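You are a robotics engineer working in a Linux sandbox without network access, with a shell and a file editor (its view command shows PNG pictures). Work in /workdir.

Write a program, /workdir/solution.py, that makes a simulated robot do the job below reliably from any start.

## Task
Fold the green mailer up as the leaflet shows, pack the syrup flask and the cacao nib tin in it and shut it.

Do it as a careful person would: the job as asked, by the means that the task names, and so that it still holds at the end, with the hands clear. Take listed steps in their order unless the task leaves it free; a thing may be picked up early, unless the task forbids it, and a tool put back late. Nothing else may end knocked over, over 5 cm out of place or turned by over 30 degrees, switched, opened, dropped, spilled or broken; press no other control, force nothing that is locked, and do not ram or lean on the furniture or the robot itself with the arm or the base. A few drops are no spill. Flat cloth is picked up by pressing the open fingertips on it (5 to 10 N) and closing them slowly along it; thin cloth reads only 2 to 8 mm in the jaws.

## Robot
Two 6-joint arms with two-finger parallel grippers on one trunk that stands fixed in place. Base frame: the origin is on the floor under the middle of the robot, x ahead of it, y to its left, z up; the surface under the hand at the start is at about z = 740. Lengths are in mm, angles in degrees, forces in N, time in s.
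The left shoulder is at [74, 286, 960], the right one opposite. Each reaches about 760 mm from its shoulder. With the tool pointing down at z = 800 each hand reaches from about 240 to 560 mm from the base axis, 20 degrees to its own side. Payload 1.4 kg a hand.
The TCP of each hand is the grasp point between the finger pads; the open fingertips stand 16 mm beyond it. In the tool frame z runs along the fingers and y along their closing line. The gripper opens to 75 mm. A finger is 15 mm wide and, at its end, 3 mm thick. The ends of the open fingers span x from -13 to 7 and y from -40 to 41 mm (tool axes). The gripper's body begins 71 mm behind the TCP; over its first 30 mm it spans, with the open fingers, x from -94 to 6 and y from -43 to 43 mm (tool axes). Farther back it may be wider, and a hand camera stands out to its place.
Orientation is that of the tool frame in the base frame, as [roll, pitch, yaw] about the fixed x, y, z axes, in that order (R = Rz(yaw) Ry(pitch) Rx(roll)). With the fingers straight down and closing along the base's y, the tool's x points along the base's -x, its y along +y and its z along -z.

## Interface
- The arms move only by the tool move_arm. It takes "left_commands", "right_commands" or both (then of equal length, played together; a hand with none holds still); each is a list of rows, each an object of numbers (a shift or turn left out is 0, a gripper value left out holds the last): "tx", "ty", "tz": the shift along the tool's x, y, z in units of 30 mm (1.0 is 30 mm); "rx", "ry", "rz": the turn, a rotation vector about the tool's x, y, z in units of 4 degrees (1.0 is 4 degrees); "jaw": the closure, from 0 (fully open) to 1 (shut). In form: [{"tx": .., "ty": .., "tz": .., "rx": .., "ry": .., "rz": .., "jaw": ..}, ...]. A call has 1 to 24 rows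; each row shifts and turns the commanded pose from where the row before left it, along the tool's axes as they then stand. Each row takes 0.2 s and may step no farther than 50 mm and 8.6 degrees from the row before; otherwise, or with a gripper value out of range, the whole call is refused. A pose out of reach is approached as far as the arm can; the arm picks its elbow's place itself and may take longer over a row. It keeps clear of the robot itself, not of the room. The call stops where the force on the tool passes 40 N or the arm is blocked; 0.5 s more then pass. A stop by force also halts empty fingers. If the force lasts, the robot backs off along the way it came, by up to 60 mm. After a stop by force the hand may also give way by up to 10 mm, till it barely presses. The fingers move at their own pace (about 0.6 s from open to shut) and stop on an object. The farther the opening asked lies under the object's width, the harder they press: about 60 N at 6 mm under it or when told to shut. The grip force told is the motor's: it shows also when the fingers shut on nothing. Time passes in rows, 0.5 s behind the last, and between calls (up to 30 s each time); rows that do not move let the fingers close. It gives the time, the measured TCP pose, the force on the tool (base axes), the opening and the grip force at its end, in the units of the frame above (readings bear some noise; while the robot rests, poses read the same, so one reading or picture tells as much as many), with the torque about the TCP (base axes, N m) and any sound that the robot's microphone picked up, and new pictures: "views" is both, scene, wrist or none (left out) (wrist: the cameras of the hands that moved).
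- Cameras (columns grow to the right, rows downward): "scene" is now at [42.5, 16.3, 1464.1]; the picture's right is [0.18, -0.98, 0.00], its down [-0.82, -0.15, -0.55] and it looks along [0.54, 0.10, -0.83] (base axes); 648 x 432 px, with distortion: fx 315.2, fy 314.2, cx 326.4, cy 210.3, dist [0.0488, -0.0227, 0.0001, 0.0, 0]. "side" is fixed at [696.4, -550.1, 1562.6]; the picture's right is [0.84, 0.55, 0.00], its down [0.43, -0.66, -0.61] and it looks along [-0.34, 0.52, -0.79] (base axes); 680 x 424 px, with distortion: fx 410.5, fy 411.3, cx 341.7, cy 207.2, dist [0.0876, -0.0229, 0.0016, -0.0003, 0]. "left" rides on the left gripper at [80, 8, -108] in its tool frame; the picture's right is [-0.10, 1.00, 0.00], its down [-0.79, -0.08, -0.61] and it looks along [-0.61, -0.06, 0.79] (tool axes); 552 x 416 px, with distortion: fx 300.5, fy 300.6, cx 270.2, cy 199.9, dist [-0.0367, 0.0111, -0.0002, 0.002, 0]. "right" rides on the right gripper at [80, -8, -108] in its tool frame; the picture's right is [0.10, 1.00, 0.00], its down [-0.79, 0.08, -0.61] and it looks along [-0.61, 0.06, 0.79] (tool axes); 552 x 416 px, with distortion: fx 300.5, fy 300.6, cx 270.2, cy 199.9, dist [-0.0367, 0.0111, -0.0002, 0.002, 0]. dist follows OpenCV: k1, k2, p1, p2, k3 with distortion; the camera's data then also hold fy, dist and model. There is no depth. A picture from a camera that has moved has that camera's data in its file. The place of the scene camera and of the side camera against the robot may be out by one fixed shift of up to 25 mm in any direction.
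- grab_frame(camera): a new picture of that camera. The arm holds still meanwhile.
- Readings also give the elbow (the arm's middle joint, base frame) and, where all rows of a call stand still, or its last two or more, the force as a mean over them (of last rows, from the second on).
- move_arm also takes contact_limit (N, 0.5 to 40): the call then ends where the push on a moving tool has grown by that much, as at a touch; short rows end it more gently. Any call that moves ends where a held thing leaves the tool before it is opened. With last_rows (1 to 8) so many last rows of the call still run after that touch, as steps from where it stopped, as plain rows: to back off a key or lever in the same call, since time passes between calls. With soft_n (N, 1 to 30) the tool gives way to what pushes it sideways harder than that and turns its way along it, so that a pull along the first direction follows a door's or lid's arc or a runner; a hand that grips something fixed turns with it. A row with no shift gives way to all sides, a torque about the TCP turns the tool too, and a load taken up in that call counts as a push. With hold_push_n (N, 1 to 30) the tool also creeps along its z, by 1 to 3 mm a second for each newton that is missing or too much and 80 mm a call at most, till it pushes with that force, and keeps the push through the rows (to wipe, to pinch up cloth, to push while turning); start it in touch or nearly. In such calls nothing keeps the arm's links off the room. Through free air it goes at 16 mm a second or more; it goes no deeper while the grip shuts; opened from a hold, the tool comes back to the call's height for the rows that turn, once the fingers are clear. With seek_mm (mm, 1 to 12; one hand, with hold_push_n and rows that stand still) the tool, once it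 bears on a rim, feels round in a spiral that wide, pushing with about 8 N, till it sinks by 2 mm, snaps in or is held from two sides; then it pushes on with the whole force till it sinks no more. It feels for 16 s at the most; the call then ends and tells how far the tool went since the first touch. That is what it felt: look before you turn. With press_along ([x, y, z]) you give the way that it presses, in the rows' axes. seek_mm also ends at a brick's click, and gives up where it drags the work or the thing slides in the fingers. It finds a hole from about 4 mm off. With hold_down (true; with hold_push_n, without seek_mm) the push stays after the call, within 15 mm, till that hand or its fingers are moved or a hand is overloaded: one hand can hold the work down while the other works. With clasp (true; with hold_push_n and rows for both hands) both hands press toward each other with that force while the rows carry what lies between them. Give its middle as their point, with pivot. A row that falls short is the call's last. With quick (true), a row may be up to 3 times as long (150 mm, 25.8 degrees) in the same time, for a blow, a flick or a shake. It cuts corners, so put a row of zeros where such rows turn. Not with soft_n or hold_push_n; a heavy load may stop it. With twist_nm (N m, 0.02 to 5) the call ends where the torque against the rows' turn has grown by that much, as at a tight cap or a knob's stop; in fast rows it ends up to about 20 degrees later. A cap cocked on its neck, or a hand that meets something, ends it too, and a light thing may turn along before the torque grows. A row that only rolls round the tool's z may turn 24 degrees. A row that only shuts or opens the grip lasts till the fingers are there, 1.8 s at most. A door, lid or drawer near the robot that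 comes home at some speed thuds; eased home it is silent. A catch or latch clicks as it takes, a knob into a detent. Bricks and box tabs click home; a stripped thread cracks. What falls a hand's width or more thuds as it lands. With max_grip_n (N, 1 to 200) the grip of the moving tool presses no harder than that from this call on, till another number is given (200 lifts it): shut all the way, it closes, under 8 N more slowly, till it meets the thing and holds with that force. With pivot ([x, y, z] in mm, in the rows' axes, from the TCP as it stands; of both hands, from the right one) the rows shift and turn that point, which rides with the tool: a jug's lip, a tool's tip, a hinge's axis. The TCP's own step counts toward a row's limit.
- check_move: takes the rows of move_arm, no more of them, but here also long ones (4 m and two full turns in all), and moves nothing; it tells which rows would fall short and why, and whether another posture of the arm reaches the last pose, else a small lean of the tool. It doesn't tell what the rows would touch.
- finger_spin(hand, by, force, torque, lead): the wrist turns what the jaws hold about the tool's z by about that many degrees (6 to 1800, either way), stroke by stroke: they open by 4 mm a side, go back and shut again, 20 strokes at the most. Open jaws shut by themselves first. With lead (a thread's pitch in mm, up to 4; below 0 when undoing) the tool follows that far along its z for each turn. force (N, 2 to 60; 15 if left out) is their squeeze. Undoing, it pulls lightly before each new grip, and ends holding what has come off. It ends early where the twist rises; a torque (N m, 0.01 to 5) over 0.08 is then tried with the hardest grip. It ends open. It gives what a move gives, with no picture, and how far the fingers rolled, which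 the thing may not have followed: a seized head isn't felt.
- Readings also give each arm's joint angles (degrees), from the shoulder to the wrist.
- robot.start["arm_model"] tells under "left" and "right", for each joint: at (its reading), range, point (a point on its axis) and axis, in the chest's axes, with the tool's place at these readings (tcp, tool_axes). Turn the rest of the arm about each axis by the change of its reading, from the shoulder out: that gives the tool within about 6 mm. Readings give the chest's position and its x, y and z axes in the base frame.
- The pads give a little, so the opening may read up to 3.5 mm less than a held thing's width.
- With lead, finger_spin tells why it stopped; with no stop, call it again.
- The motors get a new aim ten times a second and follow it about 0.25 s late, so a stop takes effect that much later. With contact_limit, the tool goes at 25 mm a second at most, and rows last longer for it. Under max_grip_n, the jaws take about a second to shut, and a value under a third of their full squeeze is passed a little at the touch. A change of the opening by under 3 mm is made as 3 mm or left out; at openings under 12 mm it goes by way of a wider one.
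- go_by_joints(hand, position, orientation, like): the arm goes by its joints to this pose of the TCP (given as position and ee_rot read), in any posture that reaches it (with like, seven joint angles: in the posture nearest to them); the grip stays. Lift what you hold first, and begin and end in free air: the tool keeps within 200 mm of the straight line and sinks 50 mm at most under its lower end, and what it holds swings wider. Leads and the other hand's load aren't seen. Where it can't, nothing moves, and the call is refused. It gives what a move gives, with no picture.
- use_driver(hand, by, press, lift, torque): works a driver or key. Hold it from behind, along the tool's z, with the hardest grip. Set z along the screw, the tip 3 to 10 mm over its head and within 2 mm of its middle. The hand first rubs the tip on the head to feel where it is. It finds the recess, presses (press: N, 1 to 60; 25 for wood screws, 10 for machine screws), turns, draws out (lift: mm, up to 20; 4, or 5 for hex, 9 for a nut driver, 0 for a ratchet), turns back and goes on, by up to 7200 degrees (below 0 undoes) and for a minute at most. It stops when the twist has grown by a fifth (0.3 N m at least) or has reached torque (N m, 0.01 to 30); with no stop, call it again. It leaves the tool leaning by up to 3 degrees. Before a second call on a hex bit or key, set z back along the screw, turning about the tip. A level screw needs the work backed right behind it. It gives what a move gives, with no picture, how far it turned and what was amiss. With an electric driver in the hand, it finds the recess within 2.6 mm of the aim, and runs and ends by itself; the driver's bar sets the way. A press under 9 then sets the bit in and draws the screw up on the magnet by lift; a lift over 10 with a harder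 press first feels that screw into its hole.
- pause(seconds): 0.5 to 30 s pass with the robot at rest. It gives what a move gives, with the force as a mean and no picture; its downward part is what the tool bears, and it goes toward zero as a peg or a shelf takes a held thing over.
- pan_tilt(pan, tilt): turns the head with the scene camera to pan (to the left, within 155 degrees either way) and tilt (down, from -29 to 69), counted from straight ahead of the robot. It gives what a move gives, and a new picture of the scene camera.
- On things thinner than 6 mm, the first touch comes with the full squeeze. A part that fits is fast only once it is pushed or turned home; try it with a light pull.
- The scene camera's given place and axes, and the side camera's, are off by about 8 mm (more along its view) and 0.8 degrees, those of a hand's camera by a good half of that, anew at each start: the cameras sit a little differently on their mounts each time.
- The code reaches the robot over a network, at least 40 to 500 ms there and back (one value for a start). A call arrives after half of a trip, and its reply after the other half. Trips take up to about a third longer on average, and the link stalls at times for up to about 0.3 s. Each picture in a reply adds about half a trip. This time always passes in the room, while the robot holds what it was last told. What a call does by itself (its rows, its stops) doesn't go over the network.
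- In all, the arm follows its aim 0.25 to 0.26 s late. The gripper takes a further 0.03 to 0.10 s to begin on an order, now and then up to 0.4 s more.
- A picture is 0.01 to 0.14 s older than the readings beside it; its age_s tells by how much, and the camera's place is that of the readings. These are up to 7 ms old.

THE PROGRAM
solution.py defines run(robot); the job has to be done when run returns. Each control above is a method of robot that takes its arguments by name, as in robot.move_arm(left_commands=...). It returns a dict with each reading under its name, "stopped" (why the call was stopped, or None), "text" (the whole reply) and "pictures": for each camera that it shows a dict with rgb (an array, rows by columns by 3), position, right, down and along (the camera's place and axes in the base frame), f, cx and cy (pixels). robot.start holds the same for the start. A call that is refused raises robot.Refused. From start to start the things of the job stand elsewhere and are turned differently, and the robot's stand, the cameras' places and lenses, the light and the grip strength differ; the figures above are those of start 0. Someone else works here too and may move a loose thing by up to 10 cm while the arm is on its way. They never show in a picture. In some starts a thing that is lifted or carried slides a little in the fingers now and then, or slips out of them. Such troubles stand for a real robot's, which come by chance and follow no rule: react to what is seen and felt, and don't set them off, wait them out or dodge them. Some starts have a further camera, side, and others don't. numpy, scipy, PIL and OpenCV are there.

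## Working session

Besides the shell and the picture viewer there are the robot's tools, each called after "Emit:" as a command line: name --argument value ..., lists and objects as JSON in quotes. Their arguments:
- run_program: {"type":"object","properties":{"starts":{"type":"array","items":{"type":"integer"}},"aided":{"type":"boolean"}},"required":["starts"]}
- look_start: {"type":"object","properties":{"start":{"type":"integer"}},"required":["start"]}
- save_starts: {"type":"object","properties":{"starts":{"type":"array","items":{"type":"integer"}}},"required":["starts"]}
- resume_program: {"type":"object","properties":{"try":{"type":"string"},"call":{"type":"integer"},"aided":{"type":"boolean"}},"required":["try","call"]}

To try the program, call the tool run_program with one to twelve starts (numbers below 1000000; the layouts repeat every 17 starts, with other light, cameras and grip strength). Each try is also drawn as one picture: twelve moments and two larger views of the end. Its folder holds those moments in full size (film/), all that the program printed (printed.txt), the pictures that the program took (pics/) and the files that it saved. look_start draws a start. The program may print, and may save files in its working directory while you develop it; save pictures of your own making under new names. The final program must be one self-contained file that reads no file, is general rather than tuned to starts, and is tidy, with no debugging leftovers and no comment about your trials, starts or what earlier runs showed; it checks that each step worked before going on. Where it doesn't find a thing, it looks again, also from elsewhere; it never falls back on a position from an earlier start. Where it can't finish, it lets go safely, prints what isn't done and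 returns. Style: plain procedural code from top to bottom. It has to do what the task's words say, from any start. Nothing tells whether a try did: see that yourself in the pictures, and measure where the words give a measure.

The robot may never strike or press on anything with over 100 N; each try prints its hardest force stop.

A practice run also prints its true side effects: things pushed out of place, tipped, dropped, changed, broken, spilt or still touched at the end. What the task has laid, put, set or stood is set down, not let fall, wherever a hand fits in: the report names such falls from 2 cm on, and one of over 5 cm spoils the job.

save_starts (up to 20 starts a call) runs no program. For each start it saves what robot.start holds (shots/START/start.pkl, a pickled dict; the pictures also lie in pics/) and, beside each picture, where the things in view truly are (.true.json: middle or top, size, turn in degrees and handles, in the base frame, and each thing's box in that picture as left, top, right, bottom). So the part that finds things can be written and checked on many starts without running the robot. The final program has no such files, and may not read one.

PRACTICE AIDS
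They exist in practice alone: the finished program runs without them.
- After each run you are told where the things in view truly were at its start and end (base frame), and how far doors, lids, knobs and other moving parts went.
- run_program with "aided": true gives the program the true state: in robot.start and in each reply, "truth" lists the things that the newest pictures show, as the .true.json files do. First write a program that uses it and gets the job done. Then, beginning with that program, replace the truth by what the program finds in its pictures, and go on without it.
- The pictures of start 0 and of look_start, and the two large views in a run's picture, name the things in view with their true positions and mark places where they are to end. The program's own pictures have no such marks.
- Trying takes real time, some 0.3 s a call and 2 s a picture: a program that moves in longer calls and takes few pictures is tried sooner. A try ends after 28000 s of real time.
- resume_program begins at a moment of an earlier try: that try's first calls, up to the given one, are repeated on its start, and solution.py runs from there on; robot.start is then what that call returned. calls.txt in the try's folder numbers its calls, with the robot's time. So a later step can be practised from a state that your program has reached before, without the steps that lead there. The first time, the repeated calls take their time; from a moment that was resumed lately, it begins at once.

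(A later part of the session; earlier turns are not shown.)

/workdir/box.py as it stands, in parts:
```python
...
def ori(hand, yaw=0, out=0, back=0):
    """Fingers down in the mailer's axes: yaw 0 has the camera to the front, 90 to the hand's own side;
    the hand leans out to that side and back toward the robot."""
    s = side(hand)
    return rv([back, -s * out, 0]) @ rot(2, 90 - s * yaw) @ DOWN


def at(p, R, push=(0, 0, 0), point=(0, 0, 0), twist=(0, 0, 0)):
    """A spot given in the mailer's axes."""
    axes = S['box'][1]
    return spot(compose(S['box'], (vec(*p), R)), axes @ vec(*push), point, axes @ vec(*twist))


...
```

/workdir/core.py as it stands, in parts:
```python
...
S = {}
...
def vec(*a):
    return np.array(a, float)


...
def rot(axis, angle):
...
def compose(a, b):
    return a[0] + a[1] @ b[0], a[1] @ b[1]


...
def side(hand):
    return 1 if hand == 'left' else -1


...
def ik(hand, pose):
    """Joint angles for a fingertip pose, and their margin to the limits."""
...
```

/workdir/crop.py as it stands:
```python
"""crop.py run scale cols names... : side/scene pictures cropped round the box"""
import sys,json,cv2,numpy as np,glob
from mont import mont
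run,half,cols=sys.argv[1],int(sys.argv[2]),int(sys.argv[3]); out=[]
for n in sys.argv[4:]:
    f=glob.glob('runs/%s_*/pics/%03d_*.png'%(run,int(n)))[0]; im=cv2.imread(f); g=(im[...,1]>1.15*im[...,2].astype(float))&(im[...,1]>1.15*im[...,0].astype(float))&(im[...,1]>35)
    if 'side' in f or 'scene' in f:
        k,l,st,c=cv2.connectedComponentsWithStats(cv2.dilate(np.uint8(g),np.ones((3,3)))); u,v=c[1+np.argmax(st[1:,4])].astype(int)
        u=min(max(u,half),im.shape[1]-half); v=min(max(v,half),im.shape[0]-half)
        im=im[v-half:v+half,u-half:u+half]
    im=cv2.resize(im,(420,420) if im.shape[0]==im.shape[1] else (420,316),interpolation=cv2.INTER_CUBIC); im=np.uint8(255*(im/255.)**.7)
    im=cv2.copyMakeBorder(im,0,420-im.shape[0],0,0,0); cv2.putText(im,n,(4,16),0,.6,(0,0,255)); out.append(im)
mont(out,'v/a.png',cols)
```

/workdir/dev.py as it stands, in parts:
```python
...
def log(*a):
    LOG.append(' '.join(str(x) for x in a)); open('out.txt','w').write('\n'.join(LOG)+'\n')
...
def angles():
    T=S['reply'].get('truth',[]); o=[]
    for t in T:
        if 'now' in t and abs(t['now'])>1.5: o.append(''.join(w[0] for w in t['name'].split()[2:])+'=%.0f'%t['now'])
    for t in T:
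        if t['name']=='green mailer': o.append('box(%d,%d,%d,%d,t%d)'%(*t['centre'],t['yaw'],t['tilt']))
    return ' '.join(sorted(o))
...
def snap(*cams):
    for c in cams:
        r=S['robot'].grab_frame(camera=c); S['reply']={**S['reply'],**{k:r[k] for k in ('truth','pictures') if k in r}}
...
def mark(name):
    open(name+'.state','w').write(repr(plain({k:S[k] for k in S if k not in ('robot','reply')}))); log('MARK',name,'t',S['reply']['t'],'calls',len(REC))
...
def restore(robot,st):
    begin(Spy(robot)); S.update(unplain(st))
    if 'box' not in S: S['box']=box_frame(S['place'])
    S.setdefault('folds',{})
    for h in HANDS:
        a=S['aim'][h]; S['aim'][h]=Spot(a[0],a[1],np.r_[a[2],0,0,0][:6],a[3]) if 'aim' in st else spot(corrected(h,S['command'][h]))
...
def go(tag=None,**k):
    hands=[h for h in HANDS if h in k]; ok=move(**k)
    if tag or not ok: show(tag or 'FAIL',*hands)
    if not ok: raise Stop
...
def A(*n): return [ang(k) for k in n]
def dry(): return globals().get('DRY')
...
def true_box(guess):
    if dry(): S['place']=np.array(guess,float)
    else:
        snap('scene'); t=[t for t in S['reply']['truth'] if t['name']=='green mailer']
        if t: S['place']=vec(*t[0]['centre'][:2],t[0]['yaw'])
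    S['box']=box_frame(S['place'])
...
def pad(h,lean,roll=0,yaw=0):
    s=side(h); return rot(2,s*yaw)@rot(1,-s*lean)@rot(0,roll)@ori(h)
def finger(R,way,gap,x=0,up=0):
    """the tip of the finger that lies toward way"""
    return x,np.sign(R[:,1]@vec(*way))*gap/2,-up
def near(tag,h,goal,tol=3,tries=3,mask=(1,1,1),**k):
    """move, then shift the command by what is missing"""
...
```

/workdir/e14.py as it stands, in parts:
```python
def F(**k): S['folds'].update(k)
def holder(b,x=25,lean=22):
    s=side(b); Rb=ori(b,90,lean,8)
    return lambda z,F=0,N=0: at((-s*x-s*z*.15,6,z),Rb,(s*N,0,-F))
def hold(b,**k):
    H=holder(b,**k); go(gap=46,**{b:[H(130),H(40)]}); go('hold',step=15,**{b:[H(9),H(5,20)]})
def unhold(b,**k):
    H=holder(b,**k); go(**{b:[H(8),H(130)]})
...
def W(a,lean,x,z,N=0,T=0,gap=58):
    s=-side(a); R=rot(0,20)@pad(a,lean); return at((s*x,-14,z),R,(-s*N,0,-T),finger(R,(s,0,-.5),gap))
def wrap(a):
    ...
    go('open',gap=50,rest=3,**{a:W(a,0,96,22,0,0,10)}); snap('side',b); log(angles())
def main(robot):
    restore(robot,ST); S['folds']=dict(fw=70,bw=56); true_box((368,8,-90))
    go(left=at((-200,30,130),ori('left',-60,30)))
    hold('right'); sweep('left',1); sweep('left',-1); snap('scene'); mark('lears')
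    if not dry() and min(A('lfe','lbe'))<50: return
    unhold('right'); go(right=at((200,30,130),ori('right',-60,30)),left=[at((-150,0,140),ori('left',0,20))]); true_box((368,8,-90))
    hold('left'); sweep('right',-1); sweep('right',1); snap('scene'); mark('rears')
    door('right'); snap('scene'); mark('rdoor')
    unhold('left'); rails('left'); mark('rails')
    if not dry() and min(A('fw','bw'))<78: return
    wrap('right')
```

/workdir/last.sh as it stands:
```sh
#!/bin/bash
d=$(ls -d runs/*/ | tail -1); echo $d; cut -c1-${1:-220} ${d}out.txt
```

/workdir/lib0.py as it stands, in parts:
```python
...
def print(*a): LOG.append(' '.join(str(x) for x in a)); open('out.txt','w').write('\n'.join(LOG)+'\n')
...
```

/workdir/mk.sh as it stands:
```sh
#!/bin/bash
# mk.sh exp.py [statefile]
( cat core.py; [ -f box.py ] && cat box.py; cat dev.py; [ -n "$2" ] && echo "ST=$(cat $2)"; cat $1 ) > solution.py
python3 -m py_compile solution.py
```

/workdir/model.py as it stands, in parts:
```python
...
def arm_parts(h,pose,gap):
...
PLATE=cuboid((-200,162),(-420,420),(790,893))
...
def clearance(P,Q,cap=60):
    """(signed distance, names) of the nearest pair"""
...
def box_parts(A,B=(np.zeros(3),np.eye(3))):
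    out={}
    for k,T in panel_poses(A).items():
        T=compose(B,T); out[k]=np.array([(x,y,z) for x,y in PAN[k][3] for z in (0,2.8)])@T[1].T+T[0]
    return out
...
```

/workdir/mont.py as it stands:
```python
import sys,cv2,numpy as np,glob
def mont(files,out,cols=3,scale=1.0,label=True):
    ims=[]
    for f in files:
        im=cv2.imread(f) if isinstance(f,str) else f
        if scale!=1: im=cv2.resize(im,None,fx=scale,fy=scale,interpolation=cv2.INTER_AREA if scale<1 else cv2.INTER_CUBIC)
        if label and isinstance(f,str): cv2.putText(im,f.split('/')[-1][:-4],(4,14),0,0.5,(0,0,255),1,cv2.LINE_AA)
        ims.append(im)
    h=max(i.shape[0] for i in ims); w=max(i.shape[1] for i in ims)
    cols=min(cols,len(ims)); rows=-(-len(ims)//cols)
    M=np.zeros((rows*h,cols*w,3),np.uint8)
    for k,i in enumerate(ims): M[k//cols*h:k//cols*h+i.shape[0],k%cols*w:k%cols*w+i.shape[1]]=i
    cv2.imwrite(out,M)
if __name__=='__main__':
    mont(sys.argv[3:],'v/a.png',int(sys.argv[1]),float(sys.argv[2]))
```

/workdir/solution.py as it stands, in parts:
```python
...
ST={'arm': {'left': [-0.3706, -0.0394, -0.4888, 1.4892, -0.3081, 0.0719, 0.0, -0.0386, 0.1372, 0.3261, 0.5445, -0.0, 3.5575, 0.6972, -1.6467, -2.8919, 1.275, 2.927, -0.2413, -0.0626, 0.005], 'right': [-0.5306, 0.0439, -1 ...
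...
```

```bash
cd /workdir; ./last.sh 250
```

```text
runs/035_start1/
hold t 127.8 | r [21.3  9.3 10.1] lag [ 4.5 -3.3 -5.1] F [ 0.1  2.9 21.7] o 46 | box(368,8,741,-90,t0) bw=56 fw=71 row=2
e45 t 132.6 | l [-114.4   22.    29.6] lag [-5.6 13.7  0.7] F [-0.9  0.8 -1.5] o 0 | box(368,8,741,-89,t0) bw=77 fw=71 lbe=66 row=2
e135 t 135.1 l [-62.4  43.9  42.9] bias [0. 0. 0.] F [-0.6 -1.9  1.7] o0 | box(368,8,741,-90,t0) bw=54 fw=71 lbe=132 row=2
out t 137.7 | l [-149.3   27.2   42.3] lag [-0.7  2.8  2.7] F [ 0.9 -0.  -0.5] o 0 | box(368,8,741,-90,t0) bw=54 fw=71 lbe=69 row=2
e45 t 142.6 | l [-118.1  -28.2   33.8] lag [-1.9 -7.5 -3.6] F [-0.9 -1.2  0.6] o 0 | box(368,8,741,-90,t0) bw=54 fw=86 lbe=69 lfe=56 row=2
e135 t 145.2 l [-62.3 -44.9  34.8] bias [0. 0. 0.] F [-1.3 -0.7  0.1] o0 | box(368,8,741,-90,t0) bw=54 fw=60 lbe=69 lfe=140 row=2
out t 147.9 | l [-149.2  -32.    42.7] lag [-0.8  2.   2.3] F [ 0.1 -0.9  0.2] o 0 | box(368,8,741,-90,t0) bw=54 fw=60 lbe=69 lfe=74 row=2
MARK lears t 147.9 calls 15
hold t 164.0 | l [-27.8   4.1   6.1] lag [ 2.   1.9 -1.1] F [ 0.1  3.  22.3] o 46 | box(368,8,741,-89,t0) bw=54 fw=60 lbe=69 lfe=74 row=2
e45 t 169.1 | r [119.2 -30.6  32.4] lag [ 0.8 -5.  -2.2] F [ 1.  -3.6  1.8] o 0 | box(368,8,741,-89,t0) bw=54 fw=91 lbe=69 lfe=74 rfe=49 row=2
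e135 t 172.6 r [ 64.2 -42.4  35.6] bias [ 4.3 -0.   0. ] F [-0.9  1.1 -0.4] o0 | box(368,8,741,-89,t0) bw=54 fw=57 lbe=69 lfe=74 rfe=144 row=2
out t 175.2 | r [149.2 -32.3  43. ] lag [0.8 2.3 2. ] F [-0.5 -0.6 -1.3] o 0 | box(368,8,741,-89,t0) bw=54 fw=57 lbe=69 lfe=74 rfe=78 row=2
e45 t 180.1 | r [115.2  18.   28.9] lag [ 4.7 17.7  1.3] F [ 1.   2.3 -2.6] o 0 | box(368,8,741,-90,t0) bw=70 fw=57 lbe=69 lfe=74 rbe=45 rfe=78 row=2
e135 t 183.5 r [65.2 46.9 43.4] bias [ 4.1 -0.   0. ] F [ 0.1 -0.2  0.6] o0 | box(368,8,741,-89,t0) bw=56 fw=57 lbe=69 lfe=74 rbe=23 rfe=78 row=2
out t 186.2 | r [149.2  24.3  41.8] lag [0.8 5.7 3.2] F [ 0.4  1.5 -1.7] o 0 | box(368,8,741,-89,t0) bw=56 fw=57 lbe=69 lfe=74 rbe=23 rfe=78 row=2
MARK rears t 186.2 calls 33
down t 191.4 | r [243.5  -5.7   0.8] lag [-0.5  0.7 -0.8] F [ 1.1 -2.   8.2] o 40 | box(368,8,741,-89,t0) bw=56 fw=57 lbe=69 lfe=74 rbe=23 rfe=78 row=2
lift t 194.1 | r [234.9  -9.1  14.5] lag [0.1 4.1 2.3] F [ 2.4 -0.7 -0.8] o 40 | box(368,8,741,-90,t0) bw=56 fw=57 lbe=69 lfe=74 rbe=23 rfe=78 row=7
off t 196.7 | r [247.1  -6.5   1.8] lag [-3.1  1.5  0.1] F [ 1.3 -0.9  4.8] o 40 | box(368,8,741,-90,t0) bw=56 fw=57 lbe=69 lfe=74 rbe=23 rfe=78 row=5
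scoop t 199.7 | r [213.8  -6.2   2.6] lag [1.2 1.2 0.2] F [ 7.1 -1.5  6.9] o 40 | box(368,8,741,-90,t0) bw=56 fw=57 lbe=69 lfe=74 rbe=23 rfe=78 row=6
raise t 201.5 | r [176.5  -9.7  26.2] lag [-3.   4.7  2.9] F [ 1.   0.5 -1.2] o 75 | box(367,8,741,-90,t0) bw=56 fw=57 lbe=69 lfe=74 rbe=26 rfe=78 riw=5 row=17 rwt=6
raise t 203.5 | r [123.4  -4.1  59. ] lag [ 3.  -0.9 -2.9] F [ 3.1  1.7 -1.1] o 75 | box(367,8,741,-90,t0) bw=39 fw=57 lbe=69 lfe=74 rbe=69 rfe=78 row=65
over t 205.3 r [82.3 -1.5 61.9] bias [0. 0. 0.] F [4.5 2.3 1.2] o75 | box(367,8,741,-90,t0) bw=40 fw=57 lbe=69 lfe=74 rbe=104 rfe=112 riw=-7 row=101 rwt=-7
back t 207.7 | r [155.6  -8.9  43.8] lag [0.6 3.9 0. ] F [-1.5 -2.3  1.7] o 75 | box(367,8,741,-90,t0) bw=46 fw=57 lbe=69 lfe=74 rbe=56 rfe=78 row=48
MARK rdoor t 207.7 calls 44
touch t 220.3 | l [-72.1   1.1  65.5] lag [ 6.1 -1.1  6.5] F [-2.6  1.1 11.4] o 75 | box(367,8,742,-90,t0) bw=46 fw=60 lbe=69 lfe=69 rbe=56 rfe=78 row=48
rails t 222.1 | l [-100.6  -28.7    6. ] lag [34.6 28.7 56. ] F [-0.2  0.5  0.4] o 30 | box(341,-9,742,-90,t0) fw=73 lbe=54 lfe=48 rbe=56 rfe=78 row=46
MARK rails t 222.1 calls 52
```

```bash
cd /workdir; ls runs/035_start1/pics | grep png; cat runs/035_start1/calls.txt | tail -12 | cut -c1-150
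```

```text
079_side.png
080_scene.png
089_side.png
095_side.png
098_scene.png
102_scene.png
110_side.png
117_side.png
119_scene.png
129_side.png
132_scene.png
136_side.png
140_side.png
141_left.png
95 205.3 s move_arm
96 205.6 s grab_frame
97 207.7 s move_arm
98 208.0 s grab_frame
99 210.6 s move_arm
100 216.2 s move_arm
101 217.8 s move_arm
102 218.1 s grab_frame
103 220.3 s move_arm
104 222.1 s move_arm
105 222.4 s grab_frame
106 222.8 s grab_frame
```

```bash
cd /workdir; python3 crop.py 035 110 3 95 117 129 132 136 140
```

```text
(no output)
```

View /workdir/v/a.png

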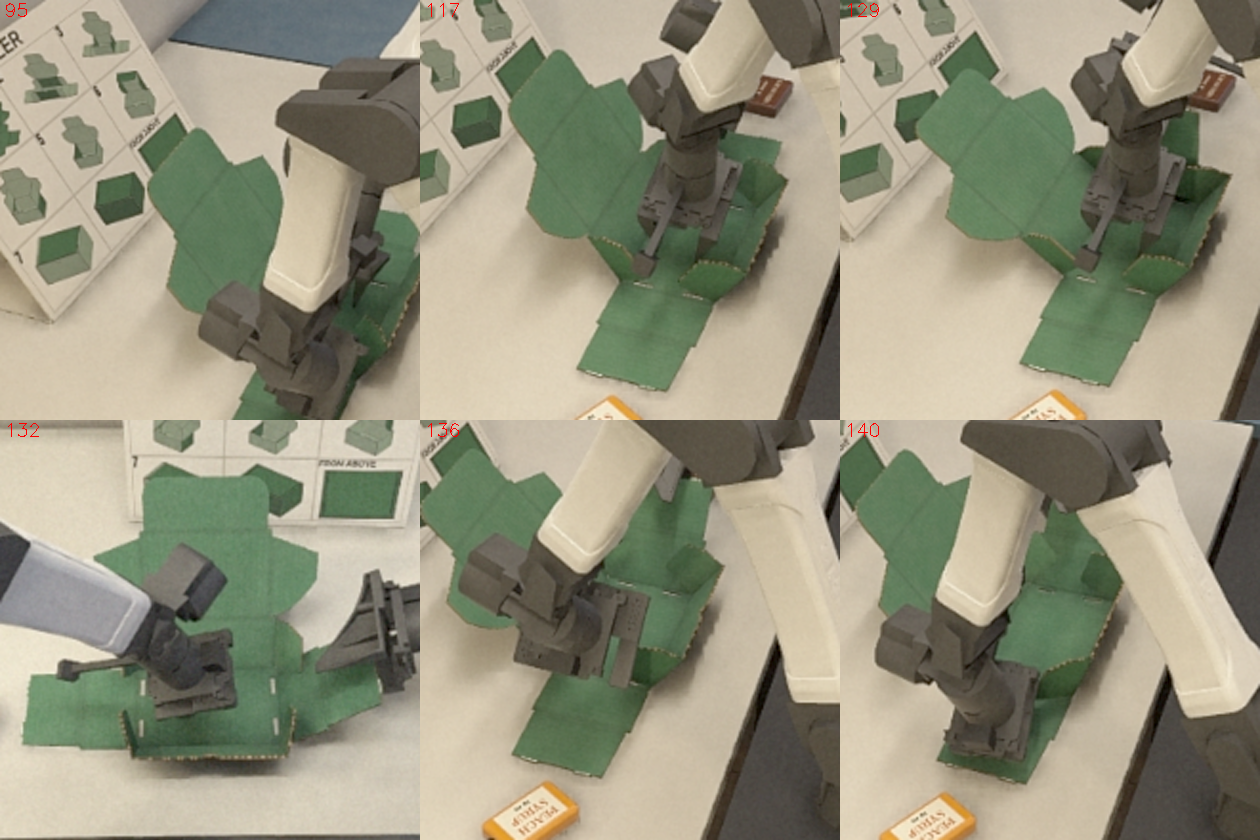

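```bash
cd /workdir
python3 - <<'E'
s=open('e14.py').read()
s=s[:s.index('def main')]
s+='''def raise_wall(a,t):
    s=-side(a); wall='bw' if t>0 else 'fw'
    R=rot(2,s*12)@pad(a,62) if t>0 else rot(2,-s*12)@ori(a,-62,45); pt=(5,0,0) if t>0 else (0,0,0)
    P=lambda x,y,z,F=0: at((s*x,t*y,z),R,(0,-t*F,0),pt)
    go(gap=0,**{a:[P(175,100,50),P(130,108,22),P(70,100,20)]})
    F(**{wall:90}); near('wall',a,[P(70,80,28,1.5),P(70,57,36,3.5)],step=12,mask=(0,1,0),tol=3)
    F(**{wall:68}); go('left',step=25,**{a:[P(70,88,36),P(150,95,50)]})
def rails(b):
    s=-side(b); R=ori(b,-90,47); P=lambda z,F=0: at((s*66,0,z),R,(0,0,-F),(-5,0,0))
    go(gap=72,**{b:[at((s*150,-40,90),ori(b,-75,45)),P(95)]}); snap('side',b)
    go('touch',step=6,**{b:[P(76),P(68,8)]}); snap('side',b)
    F(fw=90,bw=90); go('rails',step=1.5,gap=50,gradual=True,**{b:P(64,12)})
    go('rails',step=1.5,gap=30,gradual=True,**{b:P(60,15)}); snap('side',b)
def main(robot):
    restore(robot,ST); S['folds'].update(fw=57,bw=46,lbe=69,lfe=74,rbe=56,rfe=78); true_box((368,8,-90))
    unhold('left'); go(left=at((-200,60,110),ori('left',0,35)),right=[at((150,0,170),ori('right',30,30))])
    hold('right',lean=12,x=35); raise_wall('left',1); raise_wall('left',-1); snap('scene'); mark('raised')
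    rails('left'); snap('scene'); log(angles()); mark('rails')
    if not dry() and min(x or 90 for x in A('fw','bw'))<78: return
    unhold('right',lean=12,x=35); go(right=[W('right',40,150,170),W('right',60,230,90),W('right',66,200,45)]); snap('scene'); log(angles()); mark('ready')
    wrap('right')
'''
open('e15.py','w').write(s)
E
./mk.sh e15.py runs/035_start1/rdoor.state; Z=1100 python3 dry.py 6,12,15 2>&1 | cut -c1-230 | grep -v '^ '
```

```text
1 t2 l 8 | boxr -9.1 f-1.1 riw 7
2 t6 lr 14 | boxr -9.3 f-1.2 riw 1
3 t9 r 13
4 t12 r 10
5 t15 l 9 | ik 3 l [ -3  78  42  85  31 -30] 4 | boxl -30.2 body llw 8
6 t17 l 5 | boxl 1.3 f-1.1 bw 4 | boxr -8.4 j5 tf 4
7 t19 l 6
8 t23 l 16 | plate 23.6 cam  l 13 | table 4.3 f+1.3 l 15 | boxl 2.8 f-1.2 fw 15
9 t25 l 6 | plate 34.0 j4  l 0 | table 7.0 f+1.3 l 0 | boxl -5.7 f-1.1 fw 5 | boxr 1.3 f+1.4 fw 5
10 t27 l 7
11 t29 l 5 | hands 19.3 f+1.0 body 4 | ik 10 l [ 12  25 128  11  44 107] 4
12 t31 l 8 | hands 20.4 f+1.0 f+1.4 3 | ik 10 l [ 12  27 128   9  44 107] 1 | boxl -2.1 f+1.1 lfe 7
13 t32 l 3 | hands 24.4 f+1.0 f+1.4 0 | ik 10 l [ 12  33 130   8  53 107] 0 | boxl -1.6 f-1.1 lbe 2 | boxr -8.4 j5 tf 2
14 t34 l 3 | hands 28.6 f+1.0 f+1.3 0 | ik 10 l [ 12  34 131   8  56 107] 0 | boxl -1.9 f+1.1 lfe 2 | boxr -8.4 j5 tf 0
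15 t36 r 7 | hands 31.1 f+1.0 f+1.4 0 | boxl -1.9 f+1.1 lfe 0 | boxr -8.5 j5 tf 3
16 t41 r 19 | boxl -1.9 f+1.1 lfe 0 | boxr -6.7 f-1.4 tf 2
17 t43 r 7 | boxl -1.9 f+1.1 lfe 6 | boxr -12.9 f+1.2 riw 6
18 t44 r 3 | boxl -1.9 f+1.1 lfe 2 | boxr 7.4 f+1.1 riw 2
19 t46 r 5 | plate 34.0 cam  r 4 | boxl -1.9 f+1.1 lfe 4 | boxr 3.8 f-1.4 rlw 4
20 t48 r 4 | plate 32.0 cam  r 2 | boxl -1.9 f+1.1 lfe 3 | boxr 3.6 f-1.1 row 3
21 t49 r 4 | plate 31.6 cam  r 3 | boxl -1.9 f+1.1 lfe 3 | boxr 2.4 f-1.2 row 3
22 t51 r 4 | plate 32.4 cam  r 0 | boxl -1.9 f+1.1 lfe 3 | boxr 1.4 f-1.2 row 3
23 t53 r 7 | plate 37.3 cam  r 0 | boxl -1.9 f+1.1 lfe 0 | boxr -8.9 f+1.2 riw 0
24 t55 r 7 | plate 37.3 cam  r 0 | boxl -1.9 f+1.1 lfe 0 | boxr -8.9 f+1.2 riw 0
25 t57 r 4 | plate 39.5 cam  r 0 | boxl -1.9 f+1.1 lfe 0 | boxr 3.7 j5 tf 0
```

```bash
cd /workdir; cat > search.py <<'E'
"""search hand orientations for clearance along a list of (point, folds, gap[, tool point])"""
from model import *
import core, pickle, itertools
G={}; exec(open('core.py').read()+open('box.py').read()+open('dev.py').read(),G)
ori,pad,on,panel=G['ori'],G['pad'],G['on'],G['panel']
def score(h,R,path,B=(vec(375,0,740),rot(2,-90)),skip=('.0',),extra=None):
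    worst=(99,)
    poses=[compose(B,(vec(*p)-R@vec(*(t[0] if t else (0,0,0))),R)) for p,f,g,*t in path]
    for k,pose in enumerate(poses):
        q,m=ik(h,pose); worst=min(worst,(round(m/1.5,1),'ik',k,tuple(np.int32(q).tolist())))
    if worst[0]<4: return worst
    for k,(pose,(p,f,g,*t)) in enumerate(zip(poses,path)):
        P={n:v for n,v in arm_parts(h,pose,g).items() if not n.endswith(skip) and n!='upper'}
        worst=min(worst,min((round(v[:,2].min()-744,1),'table',k,n) for n,v in P.items()))
        if worst[0]<0: return worst
        c=clearance(P,box_parts(f,B),20); worst=min(worst,(c[0],'box',k,c[1:]))
        c=clearance(P,{'':PLATE},60); worst=min(worst,(c[0]/3,'plate',k,c[1:]))
        if worst[0]<0: return worst
    return worst
def best(h,path,yaws,leans,azs,n=6,**k):
    s=-side(h); out=[]
    for y,l,a in itertools.product(yaws,leans,azs): out.append((score(h,rot(2,s*a)@ori(h,y,l),path,**k),(y,l,a)))
    for o in sorted(out,key=lambda o:-o[0][0])[:n]: print(o)
E
cat > t.py <<'E'
from search import *
for t,w in ((1,'bw'),(-1,'fw')):
  for x in (76,82):
    f=lambda a:dict(fw=57,bw=54,lbe=70,lfe=70)|{w:a}
    print(t,x); best('left',[((-x,t*95,20),f(50),0),((-x,t*77,28),f(62),0),((-x,t*66,36),f(82),0)],(-80,-60,-40,-20,0,20),(35,45,55,65,72),(-20,-10,0,10),4,skip=('.0','.1'))
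E
time python3 t.py
```

```text
1 76
((np.float64(1.7), 'ik', 2, (6, 54, 119, -25, 29, 115)), (-80, 65, -10))
((np.float64(-0.5), 'table', 0, 'f+1.3'), (-80, 45, -10))
((np.float64(-0.5), 'table', 0, 'f+1.3'), (-80, 45, 0))
((np.float64(-0.5), 'table', 0, 'f+1.3'), (-80, 45, 10))
1 82
((np.float64(2.9), 'ik', 2, (5, 54, 119, -23, 29, 113)), (-80, 65, -10))
((2.1, 'box', 2, ('body', 'llw')), (0, 65, -20))
((np.float64(0.1), 'ik', 2, (6, 60, 126, -60, 31, 117)), (-60, 72, -20))
((-0.1, 'box', 0, ('f+1.2', 'lbe')), (-60, 35, -20))
-1 76
((np.float64(3.5), 'ik', 0, (16, 50, 162, -73, 49, 112)), (-60, 55, -20))
((np.float64(2.2), 'ik', 0, (13, 56, 158, -84, 41, 77)), (-20, 65, -20))
((np.float64(1.8), 'ik', 0, (10, 67, 150, -85, 26, 110)), (-60, 72, -10))
((np.float64(0.9), 'table', 0, 'body'), (-20, 55, 0))
-1 82
((3.8, 'box', 1, ('f-1.2', 'lfe')), (0, 65, 0))
((np.float64(3.7), 'ik', 0, (8, 67, 150, -82, 25, 107)), (-60, 72, -10))
((3.7, 'box', 1, ('f-1.2', 'lfe')), (-40, 45, -10))
((3.3, 'box', 1, ('f-1.2', 'lfe')), (-20, 45, 0))
real	0m5.363s
user	0m5.483s
sys	0m0.052s
```

```bash
cd /workdir; python3 - <<'E'
s=open('e15.py').read()
i=s.index('def raise_wall'); j=s.index('def rails(b):',i)
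s=s[:i]+'''def raise_wall(a,t):
    s=-side(a); wall='bw' if t>0 else 'fw'; R=ori(a,-90,47); gap=24
    P=lambda y,z,F=0,N=0: at((s*70,t*y,z),R,(0,-t*N,-F),finger(R,(0,t,0),gap,-5))
    go(gap=gap,**{a:[P(56,98)]}); go('on',step=8,**{a:[P(56,78),P(56,70,5)]}); snap('side',a)
    F(**{wall:82}); near('wall',a,[P(42,68,6,1.5),P(22,62,6,1.5)],step=8,mask=(0,1,0),tol=4); snap('side',a)
    F(**{wall:68}); go('left',step=12,**{a:[P(26,64,2),P(28,98)]})
'''+s[j:]
s=s.replace("go(gap=72,**{b:[at((s*150,-40,90),ori(b,-75,45)),P(95)]})","go(gap=72,**{b:[P(95)]})")
s=s.replace("go(left=at((-200,60,110),ori('left',0,35)),right=[at((150,0,170),ori('right',30,30))])","go(left=[at((-110,0,130),ori('left',0,30,10)),at((-100,20,110),ori('left',-88,47))],right=[W('right',62,230,60),W('right',45,210,170),at((150,0,170),ori('right',30,30))])")
s=s.replace("Rb=ori(b,90,lean,8)","Rb=ori(b,90,lean,12)").replace("go(gap=46,**{b:[H(130),H(40)]})","go(gap=40,**{b:[H(130),H(40)]})").replace("s*z*.15,6,z","s*z*.15,9-z*.15,z")
s=s.replace("go(right=[W('right',40,150,170),","go(right=[at((110,-20,170),ori('right',60,25,15)),W('right',40,190,160),")
open('e15.py','w').write(s)
E
./mk.sh e15.py runs/035_start1/rdoor.state; Z=1100 python3 dry.py 6,7,15 2>&1 | cut -c1-230 | grep -v '^ ' | head -22
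```

```text
1 t2 l 8 | boxr -9.1 f-1.1 riw 7
2 t8 lr 24 | boxr -8.6 f+1.2 riw 1
3 t10 lr 8
4 t14 r 13
5 t17 r 11 | boxr 14.8 f+1.1 base 10
6 t18 l 2 | hands 25.5 f+1.0 body 1 | boxr 14.8 f+1.1 base 0
7 t20 l 6 | hands 25.5 f+1.0 f-1.3 0 | boxl -2.7 f-1.1 lbe 5 | boxr 14.8 f+1.1 base 0
8 t22 l 5 | hands 31.4 f+1.0 f-1.3 1 | boxl -2.9 f-1.1 lbe 4 | boxr 14.8 f+1.1 base 4
9 t24 l 6 | hands 23.9 f+1.0 body 5 | boxr 14.8 f+1.1 base 5
10 t25 l 3 | hands 23.6 f+1.0 body 0 | ik 9 l [ 13  18 139   6  44 109] 2 | boxr 14.8 f+1.1 base 0
11 t27 l 6 | hands 22.7 f+1.0 body 1 | ik 9 l [ 13  19 140   4  44 109] 0 | boxl -1.4 f+1.1 lfe 5 | boxr 14.8 f+1.1 base 0
12 t29 l 5 | hands 24.0 f+1.0 f+1.3 0 | ik 9 l [ 13  26 139   0  50 108] 0 | boxl -3.1 f+1.1 lfe 4 | boxr 10.1 body fw 4
13 t31 l 5 | hands 23.8 f+1.0 body 4 | ik 10 l [ 12  25 132   8  45 107] 3 | boxr 14.8 f+1.1 base 4
14 t32 l 1 | hands 19.4 f+1.0 body 0 | ik 10 l [ 12  25 128  11  44 107] 0 | boxr 14.8 f+1.1 base 0
15 t34 l 8 | hands 19.7 f+1.0 body 1 | ik 10 l [ 12  27 128   9  44 107] 1 | boxl -2.1 f+1.1 lfe 7 | boxr 14.8 f+1.1 base 1
16 t36 l 3 | hands 23.1 f+1.0 f+1.3 0 | ik 10 l [ 12  33 130   8  53 107] 0 | boxl -1.6 f-1.1 lbe 2 | boxr 1.2 f+1.4 fw 2
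17 t37 l 3 | hands 27.4 f+1.0 f+1.4 0 | ik 10 l [ 12  34 131   8  56 107] 0 | boxl -1.9 f+1.1 lfe 2 | boxr 1.2 f+1.4 fw 0
18 t39 r 8 | hands 30.2 f+1.0 f+1.4 1 | boxl -1.9 f+1.1 lfe 1 | boxr 1.3 f+1.4 fw 1
19 t44 r 18 | boxl -1.9 f+1.1 lfe 1 | boxr 6.5 f+1.1 riw 17
20 t46 r 7 | boxl -1.9 f+1.1 lfe 6 | boxr -12.9 f+1.2 riw 6
21 t47 r 3 | boxl -1.9 f+1.1 lfe 2 | boxr 7.4 f+1.1 riw 2
22 t49 r 5 | plate 34.0 cam  r 4 | boxl -1.9 f+1.1 lfe 4 | boxr 3.8 f-1.4 rlw 4
```

View /workdir/v/a.png

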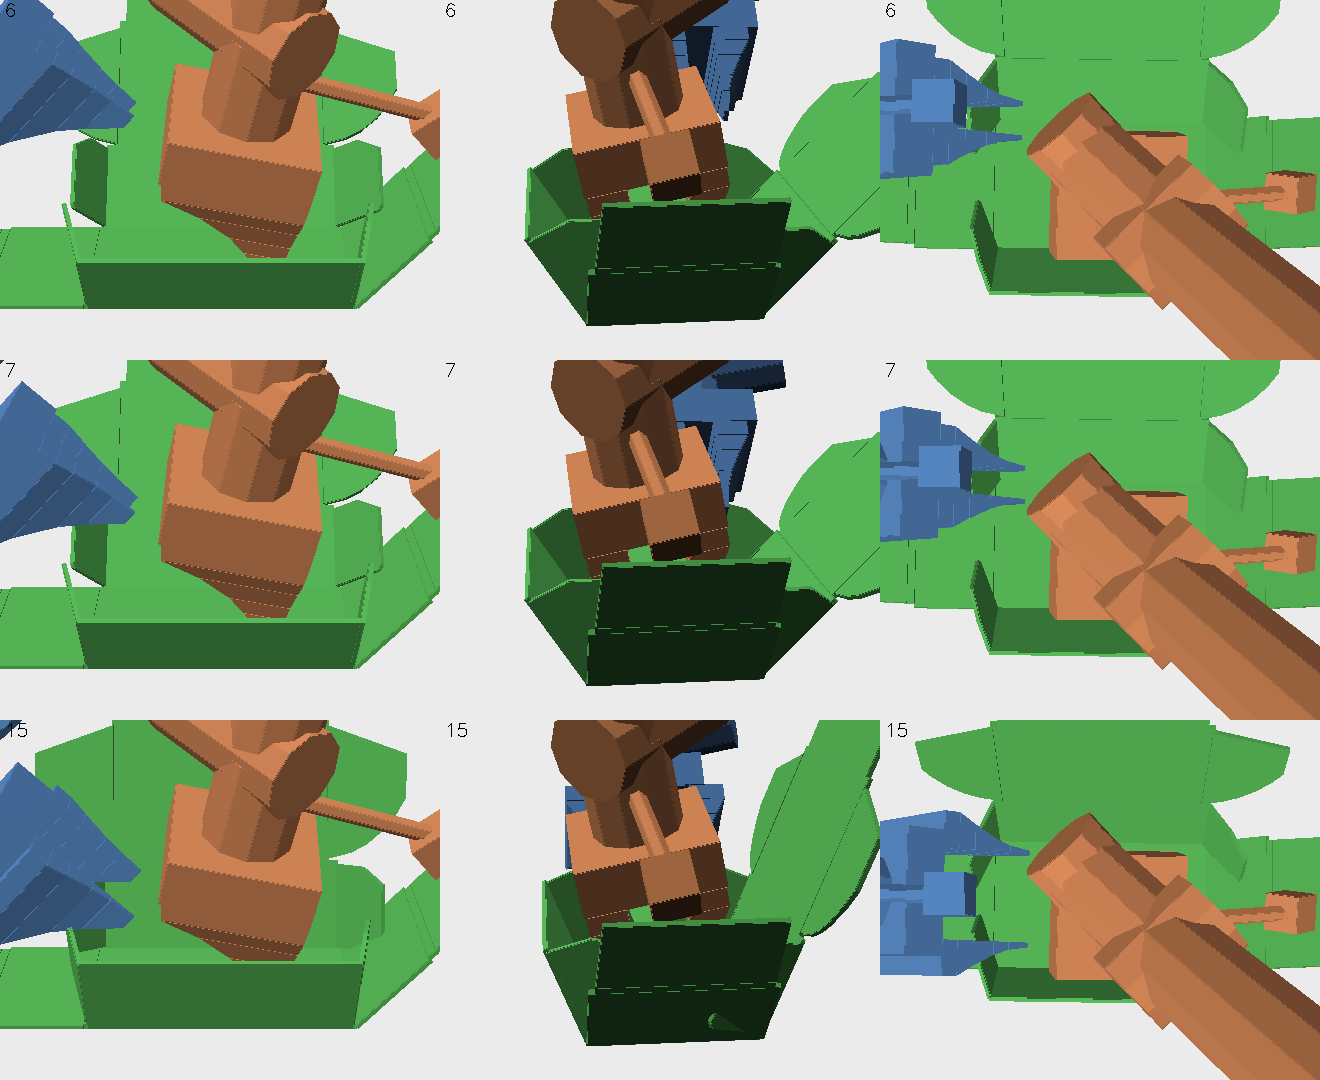

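```bash
cd /workdir; sed -i 's/9-z\*.15,z/13-z*.15,z/' e15.py; ./mk.sh e15.py runs/035_start1/rdoor.state
```

```text
(no output)
```

Emit:
resume_program --try "runs/035_start1" --call 98 --aided true

```text
start 1: the program ran to its end; ended at 260 s after 40 calls; force stops 0; side effects: kit box is still touched; kit box left front ear is still touched; picture: runs/036_start1/film.png
truly, at the start (base frame, mm): green mailer middle [377.0, 31.0, 741.0], turned -87.0 degrees; syrup flask middle [363.0, 335.0, 751.0], turned 62.0 degrees; green mailer inside top [381.0, 31.0, 743.0], turned -87.0 degrees; cacao nib tin middle [369.0, -333.0, 750.0], turned 85.0 degrees; green mailer left outer wall middle [370.0, 159.0, 741.0], turned to -0.0 degrees (shut 90.0, open 0.0); green mailer left wall top middle [368.0, 197.0, 741.0], turned to 0.0 degrees (shut 90.0, open 0.0); green mailer right front ear middle [294.0, -89.0, 741.0], turned to -0.0 degrees (shut 90.0, open 0.0); green mailer left inner wall middle [366.0, 234.0, 741.0], turned to 0.0 degrees (shut 90.0, open 0.0); green mailer right outer wall middle [384.0, -97.0, 741.0], turned to -0.0 degrees (shut 90.0, open 0.0); green mailer right wall top middle [386.0, -134.0, 741.0], turned to 0.0 degrees (shut 90.0, open 0.0); green mailer left front ear middle [281.0, 141.0, 741.0], turned to -0.0 degrees (shut 90.0, open 0.0); green mailer right inner wall middle [388.0, -172.0, 741.0], turned to 0.0 degrees (shut 90.0, open 0.0); green mailer left back ear middle [460.0, 151.0, 741.0], turned to 0.0 degrees (shut 90.0, open 0.0); green mailer front wall middle [287.0, 26.0, 741.0], turned to 0.0 degrees (shut 90.0, open 0.0); green mailer right back ear middle [473.0, -79.0, 741.0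], turned to 0.0 degrees (shut 90.0, open 0.0); green mailer back wall middle [468.0, 36.0, 741.0], turned to -0.0 degrees (shut 90.0, open 0.0)
truly, at the end (base frame, mm): green mailer middle [375.0, 6.0, 741.0], turned -95.0 degrees; syrup flask middle [363.0, 335.0, 751.0], turned 62.0 degrees; green mailer inside top [379.0, 5.0, 743.0], turned -95.0 degrees; cacao nib tin middle [369.0, -333.0, 750.0], turned 85.0 degrees; green mailer left front ear middle [352.0, 106.0, 774.0], turned to 70.2 degrees (shut 90.0, open 0.0); green mailer right front ear middle [336.0, -87.0, 774.0], turned to 77.0 degrees (shut 90.0, open 0.0); green mailer front wall middle [320.0, 10.0, 776.0], turned to 92.5 degrees (shut 90.0, open 0.0); green mailer left back ear middle [431.0, 100.0, 781.0], turned to 69.3 degrees (shut 90.0, open 0.0); green mailer back wall middle [445.0, 0.0, 773.0], turned to 65.9 degrees (shut 90.0, open 0.0); green mailer right back ear middle [417.0, -103.0, 780.0], turned to 53.2 degrees (shut 90.0, open 0.0); green mailer right outer wall middle [364.0, -122.0, 741.0], turned to -0.0 degrees (shut 90.0, open 0.0); green mailer left outer wall middle [385.0, 133.0, 741.0], turned to -0.0 degrees (shut 90.0, open 0.0); green mailer left wall top middle [388.0, 171.0, 742.0], turned to 0.8 degrees (shut 90.0, open 0.0); green mailer left lid wing middle [491.0, 104.0, 854.0], turned to 1.0 degrees (shut 90.0, open 0.0); green mailer right wall top middle [361.0, -160.0, 742.0], turned to 1.0 degrees (shut 90.0, open 0.0); green mailer lid middle [482.0, -3.0, 854.0], turned to -0.9 degrees (shut 90.0, open 0.0)
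truly, parts that move: green mailer left outer wall turns from 90 (shut) to 0 (open) degrees: -0 at the start, -0 to 0.1 on the way, -0 at the end; green mailer left wall top turns from 90 (shut) to 0 (open) degrees: 0 at the start, 0 to 0.9 on the way, 0.8 at the end; green mailer right front ear turns from 90 (shut) to 0 (open) degrees: -0 at the start, -1.1 to 144.3 on the way, 77 at the end; green mailer left inner wall turns from 90 (shut) to 0 (open) degrees: 0 at the start, 0 to 1 on the way, 1 at the end; green mailer right outer wall turns from 90 (shut) to 0 (open) degrees: -0 at the start, -0 to 101.1 on the way, -0 at the end; green mailer right wall top turns from 90 (shut) to 0 (open) degrees: 0 at the start, -7.3 to 5.9 on the way, 1 at the end; green mailer left front ear turns from 90 (shut) to 0 (open) degrees: -0 at the start, -1.4 to 140.1 on the way, 70.2 at the end; green mailer right inner wall turns from 90 (shut) to 0 (open) degrees: 0 at the start, -6.6 to 5.1 on the way, -1.4 at the end
```

```bash
cd /workdir; ./last.sh 250
```

```text
runs/036_start1/
hold t 225.9 | r [31.5 11.8  9.4] lag [ 4.3  0.4 -4.4] F [-0.5  1.8 23.2] o 40 | box(369,7,741,-90,t0) bw=46 fw=57 lbe=69 lfe=74 rbe=55 rfe=78 row=47
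on t 229.2 | l [-72.9  58.3  70.5] lag [ 2.9 -2.3 -0.5] F [-1.1  0.5  6.4] o 24 | box(369,7,741,-90,t0) bw=44 fw=57 lbe=69 lfe=74 rbe=54 rfe=78 row=47
wall t 234.9 l [-67.7  17.   54.5] bias [ 0.  55.9  0. ] F [ -2.4 -11.9  12.3] o23 | box(374,6,741,-95,t0) bw=90 fw=57 lbe=75 lfe=74 rbe=54 rfe=78 row=4
left t 238.2 | l [-68.4  27.5  99.1] lag [-1.6  0.5 -1.1] F [-0.1  2.7 -0.7] o 24 | box(375,6,741,-95,t0) bw=66 fw=57 lbe=69 lfe=74 rbe=53 rfe=78 row=15
on t 241.6 | l [-72.  -50.9  67.6] lag [ 2.  -5.1  2.4] F [-0.3  0.4  5.6] o 24 | box(375,6,741,-95,t0) bw=66 fw=62 lbe=69 lfe=73 rbe=53 rfe=78 row=15
wall t 247.3 l [-69.6 -21.6  67.9] bias [ -0.  -18.6   0. ] F [0.5 1.  8.7] o24 | box(375,6,741,-95,t0) bw=66 fw=86 lbe=69 lfe=73 rbe=53 rfe=78 row=15
left t 250.0 | l [-69.4 -30.2  95.1] lag [-0.6  2.2  2.9] F [-0.3  0.3 -1. ] o 24 | box(375,6,741,-95,t0) bw=66 fw=71 lbe=69 lfe=74 rbe=53 rfe=78 row=15
MARK raised t 250.0 calls 29
touch t 255.2 | l [-68.3  -4.1  67.5] lag [2.3 4.1 0.5] F [-2.7 -0.8 12. ] o 72 | box(375,6,741,-95,t0) bw=66 fw=69 lbe=69 lfe=75 rbe=53 rfe=78 row=15
rails t 257.4 | l [-68.    1.3  66.9] lag [ 2.  -1.3 -2.9] F [ 0.9  1.1 14.5] o 50 | box(375,6,741,-95,t0) bw=66 fw=82 lbe=69 lfe=73 rbe=53 rfe=78 row=15
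rails t 258.8 | l [-67.1   3.   63.7] lag [ 1.1 -3.  -3.7] F [ 1.5 -0.9 18.8] o 30 | box(375,6,741,-95,t0) bw=66 fw=92 lbe=69 lfe=70 rbe=53 rfe=77
box(375,6,741,-95,t0) bw=66 fw=92 lbe=69 lfe=70 rbe=53 rfe=77
MARK rails t 258.8 calls 40
```

```bash
cd /workdir; ls runs | tail -3; cat e15.py | sed -n 1,200p | grep -n "^def "; python3 crop.py 036 110 4 $(ls runs/036_start1/pics | grep -E 'side.png' | cut -c1-3 | tail -8)
```

```text
034_start1
035_start1
036_start1
1:def F(**k): S['folds'].update(k)
2:def holder(b,x=25,lean=22):
5:def hold(b,**k):
7:def unhold(b,**k):
9:def sweep(a,t):
18:def door(a):
34:def rails(b):
39:def W(a,lean,x,z,N=0,T=0,gap=58):
41:def wrap(a):
53:def raise_wall(a,t):
59:def rails(b):
65:def main(robot):
```

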